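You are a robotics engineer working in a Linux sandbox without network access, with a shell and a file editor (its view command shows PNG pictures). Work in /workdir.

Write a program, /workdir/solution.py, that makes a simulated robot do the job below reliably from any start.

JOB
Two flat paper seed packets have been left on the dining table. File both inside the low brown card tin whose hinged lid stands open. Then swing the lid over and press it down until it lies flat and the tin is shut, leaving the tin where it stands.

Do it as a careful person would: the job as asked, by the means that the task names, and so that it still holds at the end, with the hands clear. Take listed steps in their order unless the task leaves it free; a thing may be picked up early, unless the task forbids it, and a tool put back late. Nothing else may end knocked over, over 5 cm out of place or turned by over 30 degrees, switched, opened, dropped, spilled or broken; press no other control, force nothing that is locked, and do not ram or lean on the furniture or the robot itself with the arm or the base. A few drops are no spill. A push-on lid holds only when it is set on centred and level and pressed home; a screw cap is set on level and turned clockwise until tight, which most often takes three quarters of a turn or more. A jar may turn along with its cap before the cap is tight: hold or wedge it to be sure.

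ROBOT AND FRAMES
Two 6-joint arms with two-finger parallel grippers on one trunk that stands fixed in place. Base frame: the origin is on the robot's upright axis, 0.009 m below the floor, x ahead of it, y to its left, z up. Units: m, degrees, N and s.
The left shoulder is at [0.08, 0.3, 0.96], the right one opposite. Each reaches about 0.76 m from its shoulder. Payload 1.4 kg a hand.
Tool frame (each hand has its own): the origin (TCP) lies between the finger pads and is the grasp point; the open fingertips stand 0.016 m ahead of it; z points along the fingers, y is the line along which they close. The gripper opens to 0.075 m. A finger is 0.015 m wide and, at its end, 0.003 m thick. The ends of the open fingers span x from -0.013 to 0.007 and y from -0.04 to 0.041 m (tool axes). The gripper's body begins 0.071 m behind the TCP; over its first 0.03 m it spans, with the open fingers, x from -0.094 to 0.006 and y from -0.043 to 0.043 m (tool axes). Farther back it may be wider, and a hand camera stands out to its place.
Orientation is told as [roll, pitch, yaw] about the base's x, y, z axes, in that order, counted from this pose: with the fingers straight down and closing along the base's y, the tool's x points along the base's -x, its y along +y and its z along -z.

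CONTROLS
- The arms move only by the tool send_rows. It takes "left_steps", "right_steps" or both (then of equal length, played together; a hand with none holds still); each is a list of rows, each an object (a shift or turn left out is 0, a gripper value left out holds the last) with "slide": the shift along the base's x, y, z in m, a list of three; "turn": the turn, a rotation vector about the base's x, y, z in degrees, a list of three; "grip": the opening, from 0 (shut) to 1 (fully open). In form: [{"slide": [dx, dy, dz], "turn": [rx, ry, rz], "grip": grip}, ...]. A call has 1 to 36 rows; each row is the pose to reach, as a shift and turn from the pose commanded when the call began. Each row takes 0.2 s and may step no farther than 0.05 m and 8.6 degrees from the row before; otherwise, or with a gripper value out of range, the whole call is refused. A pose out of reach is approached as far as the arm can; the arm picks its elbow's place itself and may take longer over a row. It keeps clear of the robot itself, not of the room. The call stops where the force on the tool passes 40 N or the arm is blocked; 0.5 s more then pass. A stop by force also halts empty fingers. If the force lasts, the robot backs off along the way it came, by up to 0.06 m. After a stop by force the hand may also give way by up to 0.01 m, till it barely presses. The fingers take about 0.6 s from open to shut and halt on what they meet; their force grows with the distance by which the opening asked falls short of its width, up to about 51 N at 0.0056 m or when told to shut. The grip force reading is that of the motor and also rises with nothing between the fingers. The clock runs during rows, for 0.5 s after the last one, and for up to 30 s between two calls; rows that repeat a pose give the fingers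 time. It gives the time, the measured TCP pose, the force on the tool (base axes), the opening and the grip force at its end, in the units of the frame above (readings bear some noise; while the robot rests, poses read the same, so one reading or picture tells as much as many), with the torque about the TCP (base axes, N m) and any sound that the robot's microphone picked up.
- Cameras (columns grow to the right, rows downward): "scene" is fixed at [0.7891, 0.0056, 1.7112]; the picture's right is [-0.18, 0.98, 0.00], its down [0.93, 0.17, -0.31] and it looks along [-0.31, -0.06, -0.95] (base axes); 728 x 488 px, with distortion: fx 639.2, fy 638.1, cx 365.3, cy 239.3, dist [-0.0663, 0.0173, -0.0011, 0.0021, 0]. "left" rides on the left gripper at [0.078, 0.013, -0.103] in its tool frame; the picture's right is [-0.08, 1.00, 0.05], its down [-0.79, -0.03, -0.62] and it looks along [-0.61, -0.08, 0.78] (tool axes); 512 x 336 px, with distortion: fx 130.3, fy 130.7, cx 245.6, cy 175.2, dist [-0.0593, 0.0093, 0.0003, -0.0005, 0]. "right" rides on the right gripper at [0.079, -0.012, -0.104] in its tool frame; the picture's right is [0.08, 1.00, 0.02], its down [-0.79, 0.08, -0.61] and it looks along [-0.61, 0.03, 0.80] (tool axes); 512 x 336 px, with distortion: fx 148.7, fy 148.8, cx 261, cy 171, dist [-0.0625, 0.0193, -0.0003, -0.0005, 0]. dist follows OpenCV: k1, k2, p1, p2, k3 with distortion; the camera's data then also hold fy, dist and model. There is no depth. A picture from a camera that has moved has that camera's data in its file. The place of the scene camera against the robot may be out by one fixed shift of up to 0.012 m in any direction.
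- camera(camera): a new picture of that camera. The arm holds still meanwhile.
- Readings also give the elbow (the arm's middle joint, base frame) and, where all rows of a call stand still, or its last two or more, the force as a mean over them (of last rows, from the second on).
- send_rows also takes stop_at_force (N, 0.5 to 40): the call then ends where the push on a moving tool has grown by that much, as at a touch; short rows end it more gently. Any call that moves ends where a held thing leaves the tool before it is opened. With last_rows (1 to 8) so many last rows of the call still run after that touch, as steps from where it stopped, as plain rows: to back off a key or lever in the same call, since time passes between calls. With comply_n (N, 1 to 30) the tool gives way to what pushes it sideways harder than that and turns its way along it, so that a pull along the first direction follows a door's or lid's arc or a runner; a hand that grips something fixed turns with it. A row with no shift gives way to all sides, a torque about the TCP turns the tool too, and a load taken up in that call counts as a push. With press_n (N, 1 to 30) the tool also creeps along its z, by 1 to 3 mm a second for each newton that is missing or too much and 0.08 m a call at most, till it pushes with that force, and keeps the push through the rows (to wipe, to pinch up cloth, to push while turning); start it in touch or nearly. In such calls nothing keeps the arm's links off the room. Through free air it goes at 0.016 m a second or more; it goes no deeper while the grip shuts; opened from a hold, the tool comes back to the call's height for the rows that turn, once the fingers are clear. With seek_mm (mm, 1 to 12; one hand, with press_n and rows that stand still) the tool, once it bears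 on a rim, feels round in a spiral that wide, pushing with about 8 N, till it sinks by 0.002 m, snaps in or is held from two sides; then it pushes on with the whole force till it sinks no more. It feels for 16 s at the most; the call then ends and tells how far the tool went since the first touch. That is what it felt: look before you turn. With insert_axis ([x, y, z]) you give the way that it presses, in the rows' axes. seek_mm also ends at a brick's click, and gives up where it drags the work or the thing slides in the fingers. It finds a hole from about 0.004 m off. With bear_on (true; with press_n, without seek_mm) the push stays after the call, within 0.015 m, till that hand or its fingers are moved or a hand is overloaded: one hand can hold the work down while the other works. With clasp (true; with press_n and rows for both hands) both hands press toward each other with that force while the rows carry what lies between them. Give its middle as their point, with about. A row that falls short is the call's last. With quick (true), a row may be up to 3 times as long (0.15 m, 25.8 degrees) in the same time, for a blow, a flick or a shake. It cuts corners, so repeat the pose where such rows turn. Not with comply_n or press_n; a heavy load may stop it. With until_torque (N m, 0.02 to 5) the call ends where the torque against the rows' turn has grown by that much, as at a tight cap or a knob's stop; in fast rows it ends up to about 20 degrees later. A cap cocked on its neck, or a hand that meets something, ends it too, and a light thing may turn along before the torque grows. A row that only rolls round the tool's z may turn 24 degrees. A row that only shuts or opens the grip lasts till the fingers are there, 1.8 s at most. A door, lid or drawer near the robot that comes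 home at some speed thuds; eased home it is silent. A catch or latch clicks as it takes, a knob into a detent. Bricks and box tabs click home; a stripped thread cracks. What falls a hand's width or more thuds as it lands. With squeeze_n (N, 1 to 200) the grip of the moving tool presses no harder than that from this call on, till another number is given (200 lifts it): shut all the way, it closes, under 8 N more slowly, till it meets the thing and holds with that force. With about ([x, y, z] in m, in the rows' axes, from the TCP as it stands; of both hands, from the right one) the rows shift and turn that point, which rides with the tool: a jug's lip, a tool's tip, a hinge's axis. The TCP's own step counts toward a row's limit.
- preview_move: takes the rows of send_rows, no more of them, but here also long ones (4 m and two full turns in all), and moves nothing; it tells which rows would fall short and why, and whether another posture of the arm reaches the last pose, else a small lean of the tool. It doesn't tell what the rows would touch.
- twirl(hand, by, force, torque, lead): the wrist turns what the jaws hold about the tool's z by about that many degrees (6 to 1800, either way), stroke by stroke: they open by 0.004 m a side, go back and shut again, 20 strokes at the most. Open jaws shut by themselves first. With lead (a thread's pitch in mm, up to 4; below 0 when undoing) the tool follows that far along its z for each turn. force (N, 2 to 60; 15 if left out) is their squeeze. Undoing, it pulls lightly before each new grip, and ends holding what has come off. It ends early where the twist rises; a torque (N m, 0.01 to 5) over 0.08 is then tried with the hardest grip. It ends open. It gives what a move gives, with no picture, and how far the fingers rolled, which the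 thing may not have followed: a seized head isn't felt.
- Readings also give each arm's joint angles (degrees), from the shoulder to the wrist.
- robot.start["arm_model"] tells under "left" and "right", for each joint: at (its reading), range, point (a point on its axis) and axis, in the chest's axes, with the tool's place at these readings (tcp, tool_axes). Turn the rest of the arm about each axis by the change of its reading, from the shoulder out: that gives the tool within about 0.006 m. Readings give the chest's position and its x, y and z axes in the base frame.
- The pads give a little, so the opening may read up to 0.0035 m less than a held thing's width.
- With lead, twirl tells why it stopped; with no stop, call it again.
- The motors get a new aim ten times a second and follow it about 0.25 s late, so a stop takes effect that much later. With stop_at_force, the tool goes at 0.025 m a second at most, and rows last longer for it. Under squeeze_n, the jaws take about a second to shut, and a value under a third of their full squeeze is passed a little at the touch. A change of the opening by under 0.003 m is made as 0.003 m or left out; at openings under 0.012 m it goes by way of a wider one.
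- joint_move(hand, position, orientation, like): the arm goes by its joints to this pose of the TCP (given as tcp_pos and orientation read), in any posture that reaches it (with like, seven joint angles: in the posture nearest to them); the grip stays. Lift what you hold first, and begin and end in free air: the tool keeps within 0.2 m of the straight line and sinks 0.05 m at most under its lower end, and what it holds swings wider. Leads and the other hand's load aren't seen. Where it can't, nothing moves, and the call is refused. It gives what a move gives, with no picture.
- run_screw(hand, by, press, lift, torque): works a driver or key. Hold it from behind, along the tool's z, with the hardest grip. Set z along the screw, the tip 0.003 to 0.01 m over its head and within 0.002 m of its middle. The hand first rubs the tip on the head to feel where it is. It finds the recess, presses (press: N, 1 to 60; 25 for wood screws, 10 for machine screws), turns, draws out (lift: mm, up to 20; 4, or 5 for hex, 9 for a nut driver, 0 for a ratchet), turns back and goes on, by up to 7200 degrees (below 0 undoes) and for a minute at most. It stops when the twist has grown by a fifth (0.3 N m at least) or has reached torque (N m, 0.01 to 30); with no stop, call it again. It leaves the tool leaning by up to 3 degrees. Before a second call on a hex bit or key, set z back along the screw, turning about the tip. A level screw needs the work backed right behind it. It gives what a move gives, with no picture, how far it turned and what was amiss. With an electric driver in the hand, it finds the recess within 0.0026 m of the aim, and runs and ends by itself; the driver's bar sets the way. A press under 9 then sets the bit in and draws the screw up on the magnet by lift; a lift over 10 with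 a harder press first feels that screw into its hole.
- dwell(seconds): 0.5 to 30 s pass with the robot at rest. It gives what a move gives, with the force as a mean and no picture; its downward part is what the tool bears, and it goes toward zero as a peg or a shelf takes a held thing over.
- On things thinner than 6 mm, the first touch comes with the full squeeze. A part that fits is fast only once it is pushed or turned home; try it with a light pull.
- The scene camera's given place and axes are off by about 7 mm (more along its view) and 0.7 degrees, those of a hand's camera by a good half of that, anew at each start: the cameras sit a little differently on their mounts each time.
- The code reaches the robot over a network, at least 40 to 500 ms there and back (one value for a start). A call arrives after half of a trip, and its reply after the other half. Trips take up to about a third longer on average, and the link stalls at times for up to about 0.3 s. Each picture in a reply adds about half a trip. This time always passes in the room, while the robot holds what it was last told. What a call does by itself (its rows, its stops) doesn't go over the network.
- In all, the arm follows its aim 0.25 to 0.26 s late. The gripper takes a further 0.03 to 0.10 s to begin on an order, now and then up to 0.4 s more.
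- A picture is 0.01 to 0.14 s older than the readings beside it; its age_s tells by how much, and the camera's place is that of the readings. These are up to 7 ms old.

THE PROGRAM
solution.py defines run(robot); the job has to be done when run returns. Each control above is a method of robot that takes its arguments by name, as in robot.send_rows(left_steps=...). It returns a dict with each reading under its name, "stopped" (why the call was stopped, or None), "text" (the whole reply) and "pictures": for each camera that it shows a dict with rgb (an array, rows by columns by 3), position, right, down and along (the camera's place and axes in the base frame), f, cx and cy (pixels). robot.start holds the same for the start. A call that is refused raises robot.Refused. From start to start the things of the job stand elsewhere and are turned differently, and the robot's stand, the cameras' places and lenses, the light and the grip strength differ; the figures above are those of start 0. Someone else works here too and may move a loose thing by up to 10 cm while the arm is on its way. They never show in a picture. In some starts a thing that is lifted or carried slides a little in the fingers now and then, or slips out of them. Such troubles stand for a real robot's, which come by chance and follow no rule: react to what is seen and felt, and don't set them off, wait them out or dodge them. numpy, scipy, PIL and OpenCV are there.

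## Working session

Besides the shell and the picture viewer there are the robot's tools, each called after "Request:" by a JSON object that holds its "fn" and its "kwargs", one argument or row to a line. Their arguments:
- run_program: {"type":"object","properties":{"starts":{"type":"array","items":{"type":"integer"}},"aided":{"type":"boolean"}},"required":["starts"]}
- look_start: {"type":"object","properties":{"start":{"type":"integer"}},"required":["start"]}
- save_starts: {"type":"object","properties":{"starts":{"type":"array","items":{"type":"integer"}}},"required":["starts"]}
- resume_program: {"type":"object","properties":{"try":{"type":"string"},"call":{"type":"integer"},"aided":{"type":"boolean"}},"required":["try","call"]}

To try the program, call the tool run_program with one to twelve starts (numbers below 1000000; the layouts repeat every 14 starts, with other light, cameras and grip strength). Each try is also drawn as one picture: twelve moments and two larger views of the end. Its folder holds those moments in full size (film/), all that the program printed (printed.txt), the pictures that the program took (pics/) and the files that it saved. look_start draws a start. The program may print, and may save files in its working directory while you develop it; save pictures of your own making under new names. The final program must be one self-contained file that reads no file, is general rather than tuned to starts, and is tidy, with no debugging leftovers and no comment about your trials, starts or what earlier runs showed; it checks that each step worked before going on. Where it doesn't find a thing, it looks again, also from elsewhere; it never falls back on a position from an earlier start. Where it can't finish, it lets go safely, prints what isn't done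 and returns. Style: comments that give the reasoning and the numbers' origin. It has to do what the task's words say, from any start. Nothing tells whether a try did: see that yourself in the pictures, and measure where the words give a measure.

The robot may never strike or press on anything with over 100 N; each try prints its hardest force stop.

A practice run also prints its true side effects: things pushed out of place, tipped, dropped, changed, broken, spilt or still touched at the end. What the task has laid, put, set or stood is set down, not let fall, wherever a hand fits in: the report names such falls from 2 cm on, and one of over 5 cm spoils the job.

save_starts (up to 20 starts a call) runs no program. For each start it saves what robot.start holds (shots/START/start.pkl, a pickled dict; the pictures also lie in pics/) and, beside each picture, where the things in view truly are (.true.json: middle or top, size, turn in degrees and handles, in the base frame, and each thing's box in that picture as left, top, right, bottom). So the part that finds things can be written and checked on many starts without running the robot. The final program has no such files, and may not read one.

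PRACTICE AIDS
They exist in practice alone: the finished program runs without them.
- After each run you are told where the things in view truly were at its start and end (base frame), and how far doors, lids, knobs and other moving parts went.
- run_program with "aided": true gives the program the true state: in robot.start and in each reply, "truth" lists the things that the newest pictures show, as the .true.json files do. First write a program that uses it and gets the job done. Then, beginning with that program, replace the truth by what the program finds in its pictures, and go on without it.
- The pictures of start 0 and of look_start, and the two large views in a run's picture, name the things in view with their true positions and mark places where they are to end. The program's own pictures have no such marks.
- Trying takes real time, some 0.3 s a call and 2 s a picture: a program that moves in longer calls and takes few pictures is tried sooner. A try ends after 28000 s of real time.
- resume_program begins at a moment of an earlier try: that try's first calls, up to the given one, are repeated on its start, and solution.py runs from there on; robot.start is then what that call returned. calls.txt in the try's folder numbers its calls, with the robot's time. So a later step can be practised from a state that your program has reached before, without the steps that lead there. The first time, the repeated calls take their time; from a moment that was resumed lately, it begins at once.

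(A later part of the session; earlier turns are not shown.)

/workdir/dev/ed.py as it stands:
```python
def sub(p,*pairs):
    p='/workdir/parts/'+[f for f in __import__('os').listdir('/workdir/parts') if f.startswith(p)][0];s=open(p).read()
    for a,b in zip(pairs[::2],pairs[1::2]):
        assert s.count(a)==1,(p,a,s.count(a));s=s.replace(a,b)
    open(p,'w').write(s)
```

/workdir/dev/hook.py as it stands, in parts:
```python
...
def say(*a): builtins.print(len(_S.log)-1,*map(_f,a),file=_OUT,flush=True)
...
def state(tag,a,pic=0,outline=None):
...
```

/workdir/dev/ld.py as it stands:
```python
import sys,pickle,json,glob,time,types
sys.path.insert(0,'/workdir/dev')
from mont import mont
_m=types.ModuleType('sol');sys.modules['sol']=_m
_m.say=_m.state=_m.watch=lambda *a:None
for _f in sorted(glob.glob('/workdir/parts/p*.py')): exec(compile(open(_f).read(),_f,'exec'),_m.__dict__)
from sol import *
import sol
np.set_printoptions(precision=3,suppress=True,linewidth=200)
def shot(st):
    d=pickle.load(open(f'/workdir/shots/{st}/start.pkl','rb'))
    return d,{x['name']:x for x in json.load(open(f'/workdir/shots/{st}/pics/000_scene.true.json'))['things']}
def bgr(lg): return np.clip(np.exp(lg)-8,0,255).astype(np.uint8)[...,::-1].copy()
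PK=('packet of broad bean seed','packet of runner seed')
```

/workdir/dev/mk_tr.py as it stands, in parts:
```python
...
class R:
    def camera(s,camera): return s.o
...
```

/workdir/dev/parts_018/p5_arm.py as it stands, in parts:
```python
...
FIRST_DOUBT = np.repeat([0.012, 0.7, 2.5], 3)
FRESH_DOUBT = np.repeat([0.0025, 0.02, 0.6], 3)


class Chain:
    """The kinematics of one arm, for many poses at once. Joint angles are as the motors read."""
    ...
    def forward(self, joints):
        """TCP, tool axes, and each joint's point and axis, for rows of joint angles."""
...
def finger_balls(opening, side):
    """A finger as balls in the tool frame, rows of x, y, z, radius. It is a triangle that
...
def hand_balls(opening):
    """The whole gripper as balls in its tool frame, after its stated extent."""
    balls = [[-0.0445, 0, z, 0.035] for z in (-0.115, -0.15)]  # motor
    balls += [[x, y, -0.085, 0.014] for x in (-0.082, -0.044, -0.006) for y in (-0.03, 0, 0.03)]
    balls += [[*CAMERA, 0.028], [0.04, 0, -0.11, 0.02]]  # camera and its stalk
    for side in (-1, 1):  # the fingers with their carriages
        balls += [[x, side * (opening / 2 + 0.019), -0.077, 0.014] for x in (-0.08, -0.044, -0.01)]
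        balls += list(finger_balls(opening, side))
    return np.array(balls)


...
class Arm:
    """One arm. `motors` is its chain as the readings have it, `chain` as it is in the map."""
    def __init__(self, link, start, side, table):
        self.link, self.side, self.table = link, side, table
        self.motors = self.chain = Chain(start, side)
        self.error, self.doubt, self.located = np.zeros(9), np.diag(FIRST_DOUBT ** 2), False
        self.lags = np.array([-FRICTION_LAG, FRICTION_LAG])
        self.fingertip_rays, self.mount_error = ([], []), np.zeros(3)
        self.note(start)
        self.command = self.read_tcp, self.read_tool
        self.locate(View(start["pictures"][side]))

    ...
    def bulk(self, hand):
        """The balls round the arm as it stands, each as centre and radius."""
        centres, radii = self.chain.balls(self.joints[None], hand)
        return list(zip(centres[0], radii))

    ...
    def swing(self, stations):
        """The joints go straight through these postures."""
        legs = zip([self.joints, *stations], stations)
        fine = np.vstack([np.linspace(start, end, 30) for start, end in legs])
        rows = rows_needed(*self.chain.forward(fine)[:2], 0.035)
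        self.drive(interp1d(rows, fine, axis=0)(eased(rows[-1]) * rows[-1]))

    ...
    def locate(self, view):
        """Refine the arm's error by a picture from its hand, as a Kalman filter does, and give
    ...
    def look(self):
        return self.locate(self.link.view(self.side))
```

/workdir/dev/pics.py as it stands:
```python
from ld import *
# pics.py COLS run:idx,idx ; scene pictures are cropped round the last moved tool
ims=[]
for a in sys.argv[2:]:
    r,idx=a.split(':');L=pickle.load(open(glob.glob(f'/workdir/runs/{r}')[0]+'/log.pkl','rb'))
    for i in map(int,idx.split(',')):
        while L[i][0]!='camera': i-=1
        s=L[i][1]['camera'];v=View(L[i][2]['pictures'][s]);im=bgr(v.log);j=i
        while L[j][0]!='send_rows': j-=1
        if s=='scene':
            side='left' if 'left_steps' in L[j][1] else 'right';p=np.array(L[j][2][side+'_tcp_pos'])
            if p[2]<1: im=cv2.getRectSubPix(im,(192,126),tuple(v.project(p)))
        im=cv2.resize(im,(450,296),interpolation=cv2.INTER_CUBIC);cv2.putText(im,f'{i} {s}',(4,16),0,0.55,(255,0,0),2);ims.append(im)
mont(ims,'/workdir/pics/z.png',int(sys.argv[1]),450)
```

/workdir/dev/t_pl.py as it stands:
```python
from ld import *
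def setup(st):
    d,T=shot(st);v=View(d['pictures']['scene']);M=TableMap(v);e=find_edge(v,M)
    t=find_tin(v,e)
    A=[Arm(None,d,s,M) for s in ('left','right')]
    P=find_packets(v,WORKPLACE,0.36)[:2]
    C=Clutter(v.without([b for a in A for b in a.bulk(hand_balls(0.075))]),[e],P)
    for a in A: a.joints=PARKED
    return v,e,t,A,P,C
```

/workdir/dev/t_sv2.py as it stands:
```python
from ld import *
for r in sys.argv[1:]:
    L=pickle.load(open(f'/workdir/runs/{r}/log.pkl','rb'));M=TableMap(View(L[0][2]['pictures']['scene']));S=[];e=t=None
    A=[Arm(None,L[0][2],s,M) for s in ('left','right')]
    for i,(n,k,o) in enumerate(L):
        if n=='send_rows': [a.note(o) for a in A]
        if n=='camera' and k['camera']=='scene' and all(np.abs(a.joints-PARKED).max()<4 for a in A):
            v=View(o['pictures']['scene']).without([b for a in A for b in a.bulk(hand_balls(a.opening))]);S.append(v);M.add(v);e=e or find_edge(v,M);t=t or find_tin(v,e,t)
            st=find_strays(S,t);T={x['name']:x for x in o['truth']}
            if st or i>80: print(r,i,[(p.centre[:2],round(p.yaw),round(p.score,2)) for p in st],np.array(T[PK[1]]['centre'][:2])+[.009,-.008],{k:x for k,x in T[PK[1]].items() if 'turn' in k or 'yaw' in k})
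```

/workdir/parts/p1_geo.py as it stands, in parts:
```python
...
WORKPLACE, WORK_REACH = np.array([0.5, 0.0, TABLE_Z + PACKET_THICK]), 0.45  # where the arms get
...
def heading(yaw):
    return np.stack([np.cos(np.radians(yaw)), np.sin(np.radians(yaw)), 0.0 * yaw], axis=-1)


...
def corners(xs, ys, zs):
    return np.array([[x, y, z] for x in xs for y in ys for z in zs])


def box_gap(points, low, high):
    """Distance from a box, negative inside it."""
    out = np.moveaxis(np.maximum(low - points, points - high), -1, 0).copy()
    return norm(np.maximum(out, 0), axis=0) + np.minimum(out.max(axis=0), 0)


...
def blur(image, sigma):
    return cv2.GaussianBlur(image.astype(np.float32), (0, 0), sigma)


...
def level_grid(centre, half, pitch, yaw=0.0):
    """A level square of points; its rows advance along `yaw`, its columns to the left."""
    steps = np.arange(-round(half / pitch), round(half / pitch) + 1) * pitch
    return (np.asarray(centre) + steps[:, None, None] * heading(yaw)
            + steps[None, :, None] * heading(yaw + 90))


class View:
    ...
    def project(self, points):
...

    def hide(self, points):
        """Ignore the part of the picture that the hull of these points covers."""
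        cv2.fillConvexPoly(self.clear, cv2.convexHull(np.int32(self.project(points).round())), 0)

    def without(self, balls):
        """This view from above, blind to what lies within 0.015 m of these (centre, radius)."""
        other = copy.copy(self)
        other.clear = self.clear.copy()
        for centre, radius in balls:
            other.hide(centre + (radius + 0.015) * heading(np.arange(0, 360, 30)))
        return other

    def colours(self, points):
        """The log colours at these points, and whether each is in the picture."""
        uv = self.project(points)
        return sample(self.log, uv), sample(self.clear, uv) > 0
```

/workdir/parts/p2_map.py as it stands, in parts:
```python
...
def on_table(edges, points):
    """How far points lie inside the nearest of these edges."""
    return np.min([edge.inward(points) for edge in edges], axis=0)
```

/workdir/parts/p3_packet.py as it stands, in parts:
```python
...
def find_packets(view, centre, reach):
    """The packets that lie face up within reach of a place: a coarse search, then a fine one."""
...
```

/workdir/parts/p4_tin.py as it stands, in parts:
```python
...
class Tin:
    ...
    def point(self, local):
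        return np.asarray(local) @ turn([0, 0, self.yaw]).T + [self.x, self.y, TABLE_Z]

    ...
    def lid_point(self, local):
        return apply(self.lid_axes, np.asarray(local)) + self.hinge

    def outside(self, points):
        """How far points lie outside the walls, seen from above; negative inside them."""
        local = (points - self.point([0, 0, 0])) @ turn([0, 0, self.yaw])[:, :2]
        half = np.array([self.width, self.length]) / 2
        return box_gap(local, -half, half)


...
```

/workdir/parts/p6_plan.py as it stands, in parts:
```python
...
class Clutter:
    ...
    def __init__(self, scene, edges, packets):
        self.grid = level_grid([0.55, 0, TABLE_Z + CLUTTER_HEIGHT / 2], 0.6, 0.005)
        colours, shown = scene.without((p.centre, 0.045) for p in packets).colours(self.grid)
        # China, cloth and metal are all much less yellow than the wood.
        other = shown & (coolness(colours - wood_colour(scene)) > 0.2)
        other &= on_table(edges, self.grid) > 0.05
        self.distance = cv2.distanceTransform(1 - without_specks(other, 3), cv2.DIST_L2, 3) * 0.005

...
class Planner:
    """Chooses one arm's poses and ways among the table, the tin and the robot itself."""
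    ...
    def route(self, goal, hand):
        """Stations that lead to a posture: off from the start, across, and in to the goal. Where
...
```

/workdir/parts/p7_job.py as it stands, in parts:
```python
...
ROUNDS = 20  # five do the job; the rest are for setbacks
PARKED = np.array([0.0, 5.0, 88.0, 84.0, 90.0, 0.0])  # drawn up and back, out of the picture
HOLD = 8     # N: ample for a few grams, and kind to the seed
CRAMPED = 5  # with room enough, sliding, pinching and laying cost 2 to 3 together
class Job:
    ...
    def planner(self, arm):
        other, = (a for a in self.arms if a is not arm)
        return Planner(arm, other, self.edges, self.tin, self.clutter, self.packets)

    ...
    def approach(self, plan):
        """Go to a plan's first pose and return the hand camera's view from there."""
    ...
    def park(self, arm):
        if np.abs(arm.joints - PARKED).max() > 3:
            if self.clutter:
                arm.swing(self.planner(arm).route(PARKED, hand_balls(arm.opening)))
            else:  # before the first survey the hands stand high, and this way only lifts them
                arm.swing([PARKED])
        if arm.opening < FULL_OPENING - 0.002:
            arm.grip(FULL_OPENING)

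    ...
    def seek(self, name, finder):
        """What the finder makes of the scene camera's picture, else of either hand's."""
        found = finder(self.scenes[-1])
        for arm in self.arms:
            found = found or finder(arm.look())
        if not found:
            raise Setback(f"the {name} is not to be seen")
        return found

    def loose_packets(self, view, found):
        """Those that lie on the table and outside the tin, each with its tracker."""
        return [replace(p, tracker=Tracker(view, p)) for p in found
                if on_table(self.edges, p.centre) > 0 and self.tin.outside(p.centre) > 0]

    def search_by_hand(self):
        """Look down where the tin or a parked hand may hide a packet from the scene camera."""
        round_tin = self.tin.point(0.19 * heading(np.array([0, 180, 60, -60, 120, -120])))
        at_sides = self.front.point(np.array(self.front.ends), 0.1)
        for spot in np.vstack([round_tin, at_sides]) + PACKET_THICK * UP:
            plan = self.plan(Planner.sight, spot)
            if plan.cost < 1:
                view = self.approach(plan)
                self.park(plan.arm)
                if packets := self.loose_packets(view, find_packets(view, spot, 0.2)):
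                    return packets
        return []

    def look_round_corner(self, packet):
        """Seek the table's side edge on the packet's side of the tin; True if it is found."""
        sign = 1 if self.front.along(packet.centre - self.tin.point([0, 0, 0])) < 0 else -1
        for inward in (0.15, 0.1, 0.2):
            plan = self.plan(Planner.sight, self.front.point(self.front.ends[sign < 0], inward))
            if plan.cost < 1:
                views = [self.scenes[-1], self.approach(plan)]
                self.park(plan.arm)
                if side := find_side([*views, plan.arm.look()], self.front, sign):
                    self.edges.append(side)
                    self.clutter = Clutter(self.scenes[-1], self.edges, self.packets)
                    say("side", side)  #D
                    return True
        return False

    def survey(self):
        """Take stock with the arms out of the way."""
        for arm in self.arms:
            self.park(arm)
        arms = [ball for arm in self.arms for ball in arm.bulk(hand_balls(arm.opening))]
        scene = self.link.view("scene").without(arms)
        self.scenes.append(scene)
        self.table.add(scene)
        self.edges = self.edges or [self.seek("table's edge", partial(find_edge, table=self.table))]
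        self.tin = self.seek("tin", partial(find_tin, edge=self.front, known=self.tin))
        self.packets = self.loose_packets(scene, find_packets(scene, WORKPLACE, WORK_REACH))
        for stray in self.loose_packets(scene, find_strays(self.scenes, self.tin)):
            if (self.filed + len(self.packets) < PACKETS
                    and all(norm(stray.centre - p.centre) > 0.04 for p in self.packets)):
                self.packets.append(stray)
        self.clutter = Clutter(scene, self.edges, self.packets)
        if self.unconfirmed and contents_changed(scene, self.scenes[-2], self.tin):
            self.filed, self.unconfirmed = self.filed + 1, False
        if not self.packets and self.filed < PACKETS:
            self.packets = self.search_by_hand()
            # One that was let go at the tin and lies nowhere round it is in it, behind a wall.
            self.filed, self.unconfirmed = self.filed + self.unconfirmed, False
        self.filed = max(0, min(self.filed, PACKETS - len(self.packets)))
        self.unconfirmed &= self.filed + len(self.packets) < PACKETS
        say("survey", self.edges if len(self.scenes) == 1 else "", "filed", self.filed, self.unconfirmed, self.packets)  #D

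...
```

```bash
cd /workdir/dev && python - <<'EOF'
from ed import sub
sub('p4','''    def outside(self, points):
        """How far points lie outside the walls''','''    def hull(self):
        """The corners of its walls and of its lid."""
        xs, ys = np.multiply.outer([self.width, self.length], [-0.5, 0.5])
        return np.vstack([self.point(corners(xs, ys, (0, self.height))),
                          self.lid_point(corners([-self.width], ys, [0]))])

    def outside(self, points):
        """How far points lie outside the walls''')
sub('p5','''FRESH_DOUBT = np.repeat([0.0025, 0.02, 0.6], 3)
''','''FRESH_DOUBT = np.repeat([0.0025, 0.02, 0.6], 3)
RAISED = np.array([0.0, 5.0, 88.0, 84.0, 90.0, 0.0])  # the hand 0.28 m over the table's edge
''',
'''        self.error, self.doubt, self.located =''','''        # Turned outward, the arm hides none of the table in front from the scene camera.
        self.parked = np.r_[-40 if side == "left" else 40, RAISED[1:]]
        self.error, self.doubt, self.located =''',
'''        for side in (-1, 1):
            balls = finger_balls(self.opening, side)[:, None]
            cube = corners((-1, 1), (-0.8 * side, 1.1 * side), (-1, 1))
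            hull = (balls[..., :3] + balls[..., 3:] * cube).reshape(-1, 3)
            view.hide(''','''        hulls = [corners((-0.09, 0.006), (-0.06, 0.06), (-0.13, -0.07))]  # the gripper's body
        for side in (-1, 1):
            balls = finger_balls(self.opening, side)[:, None]
            cube = corners((-1, 1), (-0.8 * side, 1.1 * side), (-1, 1))
            hulls.append((balls[..., :3] + balls[..., 3:] * cube).reshape(-1, 3))
        for hull in hulls:
            view.hide(''')
s=open('../parts/p7_job.py').read()
a=s.index('    def search_by_hand');b=s.index('    def look_round_corner')
sub('p7',s[a:b],'''    def search_by_hand(self):
        """Look down on one place after another, each time where a packet is likeliest:
        within easy reach, and not yet in plain view of any camera."""
        def in_plain_view(view):
            return cv2.erode(np.uint8(view.without([self.tin.hull()]).colours(grid)[1]),
                             np.ones((8, 8)))

        grid = level_grid(WORKPLACE, WORK_REACH, 0.01)
        odds = np.exp(-(norm(grid - WORKPLACE, axis=2) / WORK_REACH) ** 4)
        odds *= (on_table(self.edges, grid) > 0) & (self.tin.outside(grid) > 0.02)
        odds *= 1 - 0.8 * in_plain_view(self.scenes[-1])
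        for _ in range(12):
            spot = grid.reshape(-1, 3)[blur(odds, 5).argmax()]
            plan, distance = self.plan(Planner.sight, spot), norm(grid - spot, axis=2)
            say("search", spot, plan.cost)  #D
            if plan.cost < 1:
                view = self.approach(plan)
                self.park(plan.arm)
                if packets := self.loose_packets(view, find_packets(view, spot, 0.2)):
                    return packets
                odds *= 1 - 0.9 * in_plain_view(view) * (distance < 0.2)
            odds *= 1 - 0.9 * (distance < 0.08)
        return []

''',
'''PARKED = np.array([0.0, 5.0, 88.0, 84.0, 90.0, 0.0])  # drawn up and back, out of the picture
''','',
'''        if np.abs(arm.joints - PARKED).max() > 3:
            if self.clutter:
                arm.swing(self.planner(arm).route(PARKED, hand_balls(arm.opening)))
            else:  # before the first survey the hands stand high, and this way only lifts them
                arm.swing([PARKED])
''','''        if np.abs(arm.joints - arm.parked).max() > 3:
            if self.clutter:
                arm.swing(self.planner(arm).route(arm.parked, hand_balls(arm.opening)))
            else:  # before the first survey the hands stand high, and this way only lifts them
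                arm.swing([RAISED, arm.parked])
''',
'found = found or finder(arm.look())','found = found or finder(arm.peek())',
'[*views, plan.arm.look()]','[*views, plan.arm.peek()]',
'''        arms = [ball for arm in self.arms for ball in arm.bulk(hand_balls(arm.opening))]
        scene = self.link.view("scene").without(arms)
''','''        scene = self.link.view("scene").without(
            ring(centre, radius + 0.015) for arm in self.arms
            for centre, radius in arm.bulk(hand_balls(arm.opening)))
''')
sub('p5','''        return self.locate(self.link.view(self.side))
''','''        return self.locate(self.link.view(self.side))

    def peek(self):
        """The parked arm turns to the table for one look."""
        self.swing([RAISED])
        view = self.look()
        self.swing([self.parked])
        return view
''','''        for hull in hulls:
            view.hide(self.read_tcp + hull @ self.read_tool.T)
''','''        view = view.without(self.read_tcp + hull @ self.read_tool.T for hull in hulls)
''')
s=open('../parts/p1_geo.py').read()
a=s.index('    def hide(');b=s.index('    def colours(')
sub('p1',s[a:b],'''    def without(self, hulls):
        """This view, blind to what the hull of each of these sets of points covers."""
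        other = copy.copy(self)
        other.clear = self.clear.copy()
        for points in hulls:
            cv2.fillConvexPoly(other.clear, cv2.convexHull(np.int32(self.project(points) + 0.5)), 0)
        return other

''','''def box_gap(''','''def ring(centre, radius):
    return centre + radius * heading(np.arange(0, 360, 30))


def box_gap(''')
sub('p6','scene.without((p.centre, 0.045) for p in packets)','scene.without(ring(p.centre, 0.06) for p in packets)')
EOF
sed -i 's/v.without(\[b for a in A for b in a.bulk(hand_balls(\([^)]*\)))\])/v.without([ring(c,r+.015) for a in A for c,r in a.bulk(hand_balls(\1))])/; s/a.joints=PARKED/a.joints=a.parked/' t_pl.py t_sv2.py; grep -n "PARKED\|\.hide(" ../parts/*.py t_pl.py t_rt2.py; cat t_rt2.py; python - <<'EOF'
from ld import *
d,T=shot(0)
for s,q in (('left',-40),('right',40)): print(Chain(d,s).forward(np.r_[q,RAISED[1:]][None])[0])
EOF
```

```text
t_rt2.py:14:            a.joints=PARKED;o.append('%d x%s'%(q.lack*1000,x))
from t_pl import *
def do(st):
    v,e,t,A,P,C=setup(st);o=[]
    PL=[Planner(a,o_,[e],t,C,P) for a,o_ in (A,A[::-1])]
    J=lambda p,i:p.arm.postures(p.tips[[i]],p.tools[[i]])[0]
    for p in P:
        pl=min((q.pinch(p,e,s) for q in PL for s in (1,-1)),key=lambda p:p.cost)
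        a=pl.arm;q=PL[A.index(a)]
        out=held_outline(Packet(e.point(pl.values[0],OVERHANG_INWARD),e.yaw),pl.tips[3],pl.tools[3])
        for k in range(6):
            l=q.lay(out);a.joints=j0=J(pl,0);j1=J(l,0)
            try: s=q.route(j1,np.vstack([hand_balls(0.002),np.insert(out,3,0.01,axis=1)]));x='%.1f'%(norm(np.diff(np.vstack([j0,s]),axis=0),axis=1).sum()/norm(j1-j0))
            except Setback: x='FAIL'
            a.joints=PARKED;o.append('%d x%s'%(q.lack*1000,x))
    return '%d: '%st+' | '.join(o)
from multiprocessing import Pool
with Pool(2) as p:
    for o in p.imap(do,map(int,sys.argv[1:])): print(o,flush=True)
[[0.259 0.467 1.028]]
[[ 0.259 -0.133  1.028]]
```

```bash
cd /workdir/dev && python - <<'EOF'
from ed import sub
sub('p5','''        # Turned outward, the arm hides none of the table in front from the scene camera.
        self.parked = np.r_[-40 if side == "left" else 40, RAISED[1:]]
''','','''over the table's edge
''','''over the table's edge
PARKED = np.r_[-40.0, RAISED[1:]]  # turned outward, it hides none of the work from the scene camera
''','self.swing([self.parked])','self.swing([PARKED])')
EOF
sed -i 's/arm\.parked/PARKED/g' ../parts/p7_job.py; sed -i 's/a\.parked/PARKED/' t_pl.py t_sv2.py
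python - <<'EOF'
from ld import *
R=[[Chain(shot(st)[0],s).forward(PARKED[None])[0][0] for s in('left','right')] for st in range(0,100,3)]
print(np.min(R,0),np.max(R,0))
EOF
cat > e5.py <<'EOF'


# experiments: forced troubles, chosen by the layout
def _mode():
    c=_S.T['recipes tin']['centre'][:2]
    K={0:(0.646,-0.005),1:(0.65,0.044),2:(0.539,-0.009),3:(0.557,-0.163),4:(0.624,-0.059),5:(0.547,-0.054),6:(0.578,-0.006),7:(0.45,-0.022),8:(0.529,-0.109),9:(0.556,-0.102),10:(0.52,-0.089),11:(0.513,0.071)}
    k=min(K,key=lambda k:norm(np.subtract(K[k],c)))
    return {0:'blind',1:'lift',2:'carry',3:'over',4:'hover',5:'over',6:'carry',8:'lift',11:'near'}.get(k) if norm(np.subtract(K[k],c))<0.004 else None
_fp=find_packets;_fs=find_strays;_done=[]
def find_packets(view,centre,reach):
    return [] if _mode()=='blind' and view.position[2]>1.5 and _J.filed+_J.unconfirmed==1 else _fp(view,centre,reach)
_send=Arm.send;_n=[0]
def _send2(self,tcps,tools,opening=None,**o):
    if _J and _J.load and not _done and opening is None:
        _n[0]+=1;at={('lift',1):0.4,('hover',1):1,('carry',2):0.55,('over',2):1,('near',3):0.5}.get((_mode(),_n[0]))
        if at:
            k=max(1,int(len(tcps)*at));_done.append(1)
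            _send(self,tcps[:k],tools[:k]);state('DROP '+_mode(),self);_send(self,tcps[k-1:k],tools[k-1:k],0.03,squeeze_n=200);_send(self,tcps[k-1:k],tools[k-1:k],0,squeeze_n=HOLD);state('DROPPED',self,1)
            tcps,tools=tcps[k-1:],tools[k-1:]
    _send(self,tcps,tools,opening,**o)
Arm.send=_send2
EOF
cd .. && dev/build.sh dev/e5.py
```

```text
[[ 0.259  0.467  1.028]
 [ 0.259 -0.467  1.028]] [[ 0.259  0.467  1.028]
 [ 0.259 -0.467  1.028]]
```

Request:
{"fn": "run_program", "kwargs": {
  "starts": [70,71,72,73,74,75,76,78,81,65,66,77],
  "aided": true
}}

```text
start 70: the program ran to its end; ended at 381 s after 148 calls; force stops 0; side effects: none; picture: runs/020_start70/film.png
truly, at the start (base frame, m): packet of broad bean seed middle [0.575, 0.177, 0.761], turned 174.0 degrees; recipes tin middle [0.646, -0.005, 0.786], turned 15.0 degrees; packet of runner seed middle [0.593, -0.255, 0.761], turned -101.0 degrees; recipes tin lid middle [0.628, 0.064, 0.879], turned to 97.4 degrees (shut 0.0, open 105.0); tea plate middle [0.81, 0.232, 0.774], turned -175.0 degrees; place mat middle [0.81, 0.232, 0.761], turned -175.0 degrees; sugar lump middle [0.797, -0.15, 0.779], turned -42.0 degrees
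truly, at the end (base frame, m): packet of broad bean seed middle [0.644, -0.025, 0.768]; recipes tin middle [0.646, -0.005, 0.786], turned 15.0 degrees; packet of runner seed middle [0.642, -0.018, 0.767]; recipes tin lid middle [0.648, -0.009, 0.816], turned to -0.0 degrees (shut 0.0, open 105.0)
truly, parts that move: recipes tin lid turns from 0 (shut) to 105 (open) degrees: 97.4 at the start, -0 to 97.5 on the way, -0 at the end
Trying again: the packet is no longer where it was.
Trying again: the packet is no longer where it was.
Both packets are filed and the lid has clicked shut.

start 71: the program ran to its end; ended at 332 s after 119 calls; force stops 0; side effects: none; picture: runs/020_start71/film.png
truly, at the start (base frame, m): packet of broad bean seed middle [0.504, 0.211, 0.745], turned -112.0 degrees; recipes tin middle [0.65, 0.044, 0.769], turned -180.0 degrees; packet of runner seed middle [0.478, -0.091, 0.745], turned 11.0 degrees; recipes tin lid middle [0.65, -0.027, 0.858], turned to 100.0 degrees (shut 0.0, open 105.0)
truly, at the end (base frame, m): packet of broad bean seed middle [0.643, 0.051, 0.751]; recipes tin middle [0.65, 0.044, 0.769], turned -180.0 degrees; packet of runner seed middle [0.657, 0.045, 0.75]; recipes tin lid middle [0.65, 0.048, 0.798], turned to -0.0 degrees (shut 0.0, open 105.0)
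truly, parts that move: recipes tin lid turns from 0 (shut) to 105 (open) degrees: 100 at the start, -0 to 100.1 on the way, -0 at the end; dining light switch turns from -10 (shut) to 10 (open) degrees: 10 at the start, 10 to 10 on the way, 10 at the end; kitchen light switch turns from -10 (shut) to 10 (open) degrees: 10 at the start, 10 to 10 on the way, 10 at the end
Both packets are filed and the lid has clicked shut.

start 72: the program ran to its end; ended at 475 s after 169 calls; force stops 0; side effects: none; picture: runs/020_start72/film.png
truly, at the start (base frame, m): packet of broad bean seed middle [0.403, 0.231, 0.757], turned 83.0 degrees; recipes tin middle [0.539, -0.009, 0.78], turned -95.0 degrees; packet of runner seed middle [0.414, -0.127, 0.757], turned -62.0 degrees; recipes tin lid middle [0.596, -0.014, 0.868], turned to 88.5 degrees (shut 0.0, open 105.0); tea plate middle [0.736, 0.277, 0.77], turned -178.0 degrees; place mat middle [0.736, 0.277, 0.757], turned -178.0 degrees; sugar lump middle [0.729, -0.053, 0.775], turned 41.0 degrees; sugar lump middle [0.743, -0.069, 0.775], turned 41.0 degrees; sugar bowl middle [0.743, -0.055, 0.787], turned 41.0 degrees; toast rack middle [0.827, -0.278, 0.786], turned 5.0 degrees; sugar lump middle [0.744, -0.04, 0.775], turned 41.0 degrees; sugar lump middle [0.757, -0.057, 0.775], turned 41.0 degrees
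truly, at the end (base frame, m): packet of broad bean seed middle [0.523, -0.025, 0.768]; recipes tin middle [0.539, -0.009, 0.78], turned -95.0 degrees; packet of runner seed middle [0.526, -0.013, 0.762]; recipes tin lid middle [0.535, -0.009, 0.808], turned to -0.0 degrees (shut 0.0, open 105.0)
truly, parts that move: recipes tin lid turns from 0 (shut) to 105 (open) degrees: 88.5 at the start, -0 to 88.5 on the way, -0 at the end; kitchen light switch turns from -10 (shut) to 10 (open) degrees: 10 at the start, 10 to 10 on the way, 10 at the end; dining light switch turns from -10 (shut) to 10 (open) degrees: 10 at the start, 10 to 10 on the way, 10 at the end
Trying again: the packet is no longer where it was.
Trying again: the packet has slipped out of the jaws.
Both packets are filed and the lid has clicked shut.

start 73: the program ran to its end; ended at 313 s after 127 calls; force stops 0; side effects: seeds was dropped, not set down; packet of runner seed was let fall 13 cm into its place; picture: runs/020_start73/film.png
truly, at the start (base frame, m): packet of broad bean seed middle [0.59, 0.146, 0.76], turned 79.0 degrees; recipes tin middle [0.557, -0.162, 0.782], turned -145.0 degrees; packet of runner seed middle [0.381, -0.157, 0.76], turned 153.0 degrees; recipes tin lid middle [0.598, -0.221, 0.865], turned to 103.9 degrees (shut 0.0, open 105.0); tea plate middle [0.783, 0.175, 0.772], turned 173.0 degrees; place mat middle [0.783, 0.175, 0.76], turned 173.0 degrees
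truly, at the end (base frame, m): packet of broad bean seed middle [0.554, -0.161, 0.766]; recipes tin middle [0.557, -0.162, 0.782], turned -145.0 degrees; recipes tin lid middle [0.555, -0.159, 0.81], turned to -0.0 degrees (shut 0.0, open 105.0)
truly, parts that move: recipes tin lid turns from 0 (shut) to 105 (open) degrees: 103.9 at the start, -0 to 103.9 on the way, -0 at the end
Trying again: the packet has slipped out of the jaws.
Trying again: the packet is slipping from under the fingers.
Both packets are filed and the lid has clicked shut.

start 74: the program ran to its end; ended at 516 s after 160 calls; force stops 0; side effects: seeds on the floor; seeds was dropped, not set down; packet of broad bean seed was let fall 72 cm into its place; picture: runs/020_start74/film.png
truly, at the start (base frame, m): packet of broad bean seed middle [0.481, 0.156, 0.76], turned -105.0 degrees; recipes tin middle [0.624, -0.059, 0.783], turned -91.0 degrees; packet of runner seed middle [0.641, -0.273, 0.76], turned 86.0 degrees; recipes tin lid middle [0.685, -0.06, 0.87], turned to 92.5 degrees (shut 0.0, open 105.0); sugar lump middle [0.81, -0.187, 0.778], turned 19.0 degrees; sugar lump middle [0.817, -0.207, 0.778], turned 19.0 degrees
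truly, at the end (base frame, m): packet of broad bean seed middle [0.396, 0.166, 0.01]; recipes tin middle [0.624, -0.059, 0.783], turned -91.0 degrees; packet of runner seed middle [0.605, -0.068, 0.764]; recipes tin lid middle [0.685, -0.06, 0.87], turned to 92.5 degrees (shut 0.0, open 105.0)
truly, parts that move: recipes tin lid turns from 0 (shut) to 105 (open) degrees: 92.5 at the start, 92.5 to 92.5 on the way, 92.5 at the end
Trying again: the packet has slipped out of the jaws.
Trying again: the packet is slipping from under the fingers.
Trying again: the packet is slipping from under the fingers.
Not done, as a packet is nowhere to be seen: 1 of 2 packets are filed, and the lid is not latched.

start 75: the program ran to its end; ended at 335 s after 120 calls; force stops 0; side effects: none; picture: runs/020_start75/film.png
truly, at the start (base frame, m): packet of broad bean seed middle [0.595, 0.11, 0.749], turned -30.0 degrees; recipes tin middle [0.547, -0.054, 0.773], turned -11.0 degrees; packet of runner seed middle [0.462, -0.256, 0.749], turned 136.0 degrees; recipes tin lid middle [0.56, 0.019, 0.865], turned to 100.0 degrees (shut 0.0, open 105.0); toast rack middle [0.744, -0.394, 0.778], turned -44.0 degrees; sugar lump middle [0.782, -0.207, 0.766], turned -9.0 degrees; sugar lump middle [0.786, -0.186, 0.766], turned -9.0 degrees; sugar bowl middle [0.793, -0.199, 0.778], turned -9.0 degrees; sugar lump middle [0.801, -0.211, 0.766], turned -9.0 degrees; sugar lump middle [0.805, -0.19, 0.766], turned -9.0 degrees
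truly, at the end (base frame, m): recipes tin middle [0.547, -0.054, 0.773], turned -11.0 degrees; recipes tin lid middle [0.546, -0.058, 0.803], turned to -0.0 degrees (shut 0.0, open 105.0)
truly, parts that move: recipes tin lid turns from 0 (shut) to 105 (open) degrees: 100 at the start, -0 to 100.1 on the way, -0 at the end
Trying again: the packet is no longer where it was.
Trying again: the packet has slipped out of the jaws.
Both packets are filed and the lid has clicked shut.

start 76: the program ran to its end; ended at 495 s after 184 calls; force stops 0; side effects: none; picture: runs/020_start76/film.png
truly, at the start (base frame, m): packet of broad bean seed middle [0.44, 0.093, 0.755], turned 145.0 degrees; recipes tin middle [0.578, -0.006, 0.778], turned -26.0 degrees; packet of runner seed middle [0.497, -0.156, 0.755], turned 84.0 degrees; recipes tin lid middle [0.608, 0.056, 0.863], turned to 100.0 degrees (shut 0.0, open 105.0)
truly, at the end (base frame, m): packet of broad bean seed middle [0.56, -0.013, 0.76]; recipes tin middle [0.578, -0.004, 0.778], turned -27.0 degrees; packet of runner seed middle [0.555, -0.01, 0.762]; recipes tin lid middle [0.577, -0.007, 0.806], turned to -0.0 degrees (shut 0.0, open 105.0)
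truly, parts that move: recipes tin lid turns from 0 (shut) to 105 (open) degrees: 100 at the start, -0 to 100.2 on the way, -0 at the end
Trying again: the packet has slipped out of the jaws.
Trying again: the packet is no longer where it was.
Both packets are filed and the lid has clicked shut.

start 78: the program ran to its end; ended at 313 s after 127 calls; force stops 0; side effects: none; picture: runs/020_start78/film.png
truly, at the start (base frame, m): packet of broad bean seed middle [0.518, 0.097, 0.754], turned 89.0 degrees; recipes tin middle [0.529, -0.109, 0.777], turned 163.0 degrees; packet of runner seed middle [0.338, -0.247, 0.754], turned 11.0 degrees; recipes tin lid middle [0.506, -0.181, 0.866], turned to 103.1 degrees (shut 0.0, open 105.0); toast rack middle [0.762, -0.358, 0.783], turned -34.0 degrees; sugar lump middle [0.736, -0.14, 0.771], turned -43.0 degrees; tea plate middle [0.748, 0.161, 0.766], turned -177.0 degrees; sugar lump middle [0.749, -0.153, 0.771], turned -43.0 degrees; place mat middle [0.748, 0.161, 0.754], turned -177.0 degrees; sugar bowl middle [0.75, -0.139, 0.783], turned -43.0 degrees; sugar lump middle [0.751, -0.125, 0.771], turned -43.0 degrees; sugar lump middle [0.765, -0.138, 0.771], turned -43.0 degrees
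truly, at the end (base frame, m): packet of broad bean seed middle [0.483, -0.091, 0.762]; recipes tin middle [0.529, -0.11, 0.777], turned 163.0 degrees; packet of runner seed middle [0.547, -0.121, 0.758]; recipes tin lid middle [0.53, -0.106, 0.807], turned to -0.0 degrees (shut 0.0, open 105.0)
truly, parts that move: recipes tin lid turns from 0 (shut) to 105 (open) degrees: 103.1 at the start, -0 to 103.1 on the way, -0 at the end
Trying again: the packet is no longer where it was.
Both packets are filed and the lid has clicked shut.

start 81: the program ran to its end; ended at 314 s after 126 calls; force stops 0; side effects: seeds was dropped, not set down; packet of runner seed was let fall 6 cm into its place; picture: runs/020_start81/film.png
truly, at the start (base frame, m): packet of broad bean seed middle [0.601, 0.221, 0.749], turned -112.0 degrees; recipes tin middle [0.513, 0.071, 0.771], turned -77.0 degrees; packet of runner seed middle [0.564, -0.083, 0.749], turned 56.0 degrees; recipes tin lid middle [0.582, 0.087, 0.855], turned to 102.9 degrees (shut 0.0, open 105.0)
truly, at the end (base frame, m): packet of broad bean seed middle [0.506, 0.063, 0.76]; recipes tin middle [0.513, 0.071, 0.771], turned -77.0 degrees; packet of runner seed middle [0.521, 0.04, 0.753]; recipes tin lid middle [0.51, 0.07, 0.799], turned to -0.0 degrees (shut 0.0, open 105.0)
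truly, parts that move: recipes tin lid turns from 0 (shut) to 105 (open) degrees: 102.9 at the start, -0 to 102.9 on the way, -0 at the end; kitchen light switch turns from -10 (shut) to 10 (open) degrees: 10 at the start, 10 to 10 on the way, 10 at the end; dining light switch turns from -10 (shut) to 10 (open) degrees: 10 at the start, 10 to 10 on the way, 10 at the end
Both packets are filed and the lid has clicked shut.

start 65: the program ran to its end; ended at 359 s after 137 calls; force stops 0; side effects: none; picture: runs/020_start65/film.png
truly, at the start (base frame, m): packet of broad bean seed middle [0.519, 0.262, 0.745], turned -152.0 degrees; recipes tin middle [0.556, -0.102, 0.768], turned 25.0 degrees; packet of runner seed middle [0.383, -0.174, 0.745], turned -55.0 degrees; recipes tin lid middle [0.526, -0.039, 0.858], turned to 97.1 degrees (shut 0.0, open 105.0)
truly, at the end (base frame, m): packet of broad bean seed middle [0.553, -0.099, 0.75]; recipes tin middle [0.556, -0.102, 0.768], turned 25.0 degrees; recipes tin lid middle [0.557, -0.106, 0.798], turned to -0.0 degrees (shut 0.0, open 105.0)
truly, parts that move: recipes tin lid turns from 0 (shut) to 105 (open) degrees: 97.1 at the start, -0 to 97.2 on the way, -0 at the end
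Trying again: the packet is no longer where it was.
Trying again: the packet is slipping from under the fingers.
Both packets are filed and the lid has clicked shut.

start 66: the program ran to its end; ended at 285 s after 113 calls; force stops 0; side effects: none; picture: runs/020_start66/film.png
truly, at the start (base frame, m): packet of broad bean seed middle [0.483, 0.1, 0.76], turned 116.0 degrees; recipes tin middle [0.52, -0.089, 0.782], turned -101.0 degrees; packet of runner seed middle [0.489, -0.327, 0.76], turned -11.0 degrees; recipes tin lid middle [0.575, -0.099, 0.866], turned to 89.1 degrees (shut 0.0, open 105.0)
truly, at the end (base frame, m): recipes tin middle [0.52, -0.089, 0.782], turned -101.0 degrees; packet of runner seed middle [0.501, -0.098, 0.769]; recipes tin lid middle [0.516, -0.088, 0.809], turned to -0.0 degrees (shut 0.0, open 105.0)
truly, parts that move: recipes tin lid turns from 0 (shut) to 105 (open) degrees: 89.1 at the start, -0 to 89.1 on the way, -0 at the end
Both packets are filed and the lid has clicked shut.

start 77: the program ran to its end; ended at 351 s after 134 calls; force stops 0; side effects: none; picture: runs/020_start77/film.png
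truly, at the start (base frame, m): packet of broad bean seed middle [0.583, 0.145, 0.744], turned 33.0 degrees; recipes tin middle [0.45, -0.022, 0.768], turned -68.0 degrees; packet of runner seed middle [0.418, -0.215, 0.744], turned -119.0 degrees; recipes tin lid middle [0.51, 0.003, 0.861], turned to 92.2 degrees (shut 0.0, open 105.0)
truly, at the end (base frame, m): recipes tin middle [0.45, -0.022, 0.768], turned -68.0 degrees; recipes tin lid middle [0.446, -0.024, 0.798], turned to -0.0 degrees (shut 0.0, open 105.0)
truly, parts that move: recipes tin lid turns from 0 (shut) to 105 (open) degrees: 92.2 at the start, -0 to 93.2 on the way, -0 at the end
Trying again: the packet is no longer where it was.
Both packets are filed and the lid has clicked shut.
```

```bash
cd /workdir && for s in 71 78 72 76 75 81; do grep "DROP" runs/020_start$s/out.txt | cut -c1-130| sed "s/^/$s: /"; done; grep -A48 "DROP hover" runs/020_start74/out.txt | grep -v " tin \| look" | cut -c1-150
```

```text
71: 31 DROP lift tip [6 -164 39] w2.0 9.9 F [0 -2 -4]  rel [26 -33 17] z [28 14 49 34 3]
71: 34 DROPPED tip [6 -164 38] w1.6 29.8 F [0 0 0]  rel [23 -31 19] z [29 15 48 33 2]
78: 37 DROP lift tip [13 -329 37] w2.1 9.4 F [0 -3 -3]  rel [26 -29 13] z [29 24 52 30 4]
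78: 40 DROPPED tip [13 -329 37] w1.7 28.6 F [0 -2 0]  rel [25 -29 19] z [26 24 48 23 4]
72: 47 DROP carry tip [219 145 121] w1.9 6.5 F [-3 -4 -1]  rel [44 36 11] z [119 114 151 120 84]
72: 50 DROPPED tip [219 144 120] w0.0 10.2 F [-4 -4 0]  rel [37 114 104] z [3 4 2 8 4]
76: 33 DROP carry tip [125 32 131] w2.1 6.8 F [-7 -4 -1]  rel [26 23 19] z [120 113 120 115 115]
76: 36 DROPPED tip [124 32 132] w0.5 0.000 F [1 -1 -1]  rel [13 110 111] z [2 3 4 2 4]
75: 37 DROP over tip [230 21 130] w2.2 6.9 F [-9 -4 -2]  rel [18 -24 12] z [123 113 84 123 113]
75: 40 DROPPED tip [231 24 130] w0.0 10.5 F [-5 -3 -1]  rel [29 -97 103] z [7 7 9 6 9]
81: 42 DROP near tip [194 12 83] w2.2 7.3 F [3 -2 2]  rel [14 -24 16] z [72 76 75 63 62]
81: 45 DROPPED tip [194 13 80] w0.0 11.4 F [-1 0 1]  rel [-15 -61 70] z [7 9 5 6 8]
29 DROP hover tip [93 189 103] w1.9 11.5 F [2 3 -5]  rel [14 21 14] z [84 97 108 58 48]
32 DROPPED tip [92 189 104] w0.0 11.0 F [0 0 -3]  rel [7 103 25] z [3 4 5 1 4]
34 lifted tip [92 189 104] w0.0 11.4 F [0 0 -2]  rel [7 103 25] z [3 4 5 1 4] exp [28 0 13] [98 113 98 113]
34 SETBACK the packet has slipped out of the jaws
39 survey  filed 0 False [P[0.656 -0.283 -4 0.74] P[0.527 0.133 159 0.54]]
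39 plan left cost 0.10 [67.5 90.0 90.0 0.974 -0.911 -0.006 0.002 0.000] [[41 35 87 99 99] 12]
41   track P[0.527 0.133 160 0.87] 0.108
43   track P[0.527 0.133 161 0.88] 0.108
45   track P[0.526 0.134 160 0.85] 0.107
48   track P[0.478 0.149 175 0.63] 0.058
48 drag tip [64 182 3] w30.0 0.000 F [5 -2 0]  rel [11 -19 16] z [3 2 5 3 3]
50   track P[0.444 0.151 171 0.67] 0.024
50 drag tip [26 181 3] w30.0 0.000 F [5 -1 -1]  rel [11 -19 22] z [-3 -6 -7 2 2]
52   track P[0.446 0.149 170 0.52] 0.026
52 drag tip [16 182 3] w30.0 0.000 F [5 -2 0]  rel [10 -13 28] z [-9 1 -22 -22 1]
54 SETBACK the packet is slipping from under the fingers
57 survey  filed 0 False [P[0.655 -0.283 356 0.75] P[0.446 0.150 177 0.41]]
57 plan left cost 0.03 [-61.9 90.0 90.0 -0.571 0.363 0.000 0.001 0.000] [[41 91 99 99 99] 24]
59   track P[0.452 0.150 177 0.63] 0.032
61   track P[0.454 0.150 177 0.58] 0.034
63   track P[0.455 0.149 175 0.61] 0.035
66   track P[0.455 0.150 176 0.63] 0.035
66 drag tip [44 181 2] w30.4 0.000 F [5 -4 1]  rel [30 -35 32] z [-16 2 -34 -34 1]
68   track P[0.460 0.177 175 0.55] 0.038
68 drag tip [32 184 2] w30.4 0.100 F [5 -2 0]  rel [-464 -12 29] z [2]
70 SETBACK the packet is slipping from under the fingers
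73 survey  filed 0 False [P[0.655 -0.283 356 0.75]]
73 plan right cost 0.33 [2.7 57.1 99.1 -0.741 0.595 -0.065 0.004 -0.000] [[32 68 66 99 99] 11]
75   track P[0.655 -0.283 356 0.90] 0.265
77   track P[0.655 -0.283 356 0.90] 0.265
79   track P[0.655 -0.283 356 0.88] 0.265
83   track P[0.447 -0.270 357 0.81] 0.057
83 drag tip [63 -235 4] w29.6 0.600 F [-5 0 3]  rel [12 -3 18] z [2 1 4 1 4]
85   track P[0.419 -0.267 356 0.63] 0.029
85 drag tip [33 -234 4] w29.6 0.200 F [6 0 2]  rel [8 -3 18] z [2 1 3 3 4]
87   track P[0.405 -0.267 361 0.61] 0.014
87 drag tip [19 -233 6] w29.6 0.100 F [2 0 1]  rel [9 -4 20] z [1 1 -3 -2 3]
91   track P[0.402 -0.266 363 0.72] 0.012
92 plan left cost 1.45 [-0.237 -84.8 16.0 1.4 0.099] [[12 66 99 45 99] 14]
97   track P[0.403 -0.264 361 0.69] 0.013
101 gripped tip [-7 -240 1] w1.9 10.8 F [-1 2 2]  rel [31 -11 9] z [3 5 6 2 3]
103 lifted tip [93 -240 104] w1.9 10.3 F [-4 4 0]  rel [17 -29 12] z [87 66 109 97 52] exp [25 0 15] [96 110 99 113]
103 plan left cost 1.07 [-17.9 35.0 46.8 -0.015 0.004] [[39 13 26 98 99] 10]
105 over tip [249 -6 141] w1.9 11.1 F [-6 4 -1]  rel [28 -14 18] z [127 112 111 138 126] exp [25 0 15] [136 167 95 127]
```

```bash
cd /workdir/dev && python pics.py 3 020_start74:39,45,48,50,52,57 && grep -B12 -A8 "SETBACK the packet is slip" ../runs/020_start65/out.txt ../runs/020_start73/out.txt | grep "drag\|track\|SETB" | cut -c17-150
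```

```text
t65/out.txt-55   track P[0.524 0.262 119 0.93] 0.226
t65/out.txt-57   track P[0.524 0.262 119 0.91] 0.226
t65/out.txt-59   track P[0.524 0.262 119 0.90] 0.226
t65/out.txt-63   track P[0.359 0.269 157 0.86] 0.061
t65/out.txt-63 drag tip [57 241 3] w30.1 0.100 F [2 -1 0]  rel [9 6 16] z [2 1 4 3 1]
t65/out.txt:65 SETBACK the packet is slipping from under the fingers
t65/out.txt-70   track P[0.359 0.268 156 0.88] 0.062
t65/out.txt-72   track P[0.358 0.269 156 0.88] 0.061
t65/out.txt-74   track P[0.358 0.269 156 0.88] 0.061
t65/out.txt-77   track P[0.348 0.272 178 0.76] 0.051
t65/out.txt-77 drag tip [60 248 2] w30.1 0.000 F [-2 1 2]  rel [13 -6 15] z [2 2 4 3 4]
t73/out.txt-39 SETBACK the packet has slipped out of the jaws
t73/out.txt-46   track P[0.584 0.139 348 0.91] 0.262
t73/out.txt-48   track P[0.584 0.139 348 0.86] 0.262
t73/out.txt-50   track P[0.584 0.139 348 0.82] 0.262
t73/out.txt-54   track P[0.409 0.287 373 0.81] 0.069
t73/out.txt-54 drag tip [63 343 4] w29.5 0.000 F [3 -1 2]  rel [-2 -7 15] z [3 1 2 2 2]
t73/out.txt:56 SETBACK the packet is slipping from under the fingers
t73/out.txt-61   track P[0.409 0.287 13 0.89] 0.069
t73/out.txt-63   track P[0.408 0.287 13 0.89] 0.068
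t73/out.txt-65   track P[0.408 0.287 13 0.89] 0.068
t73/out.txt-68   track P[0.393 0.305 -6 0.83] 0.051
t73/out.txt-68 drag tip [60 354 4] w29.5 0.100 F [4 0 1]  rel [14 6 15] z [3 2 2 5 3]
```

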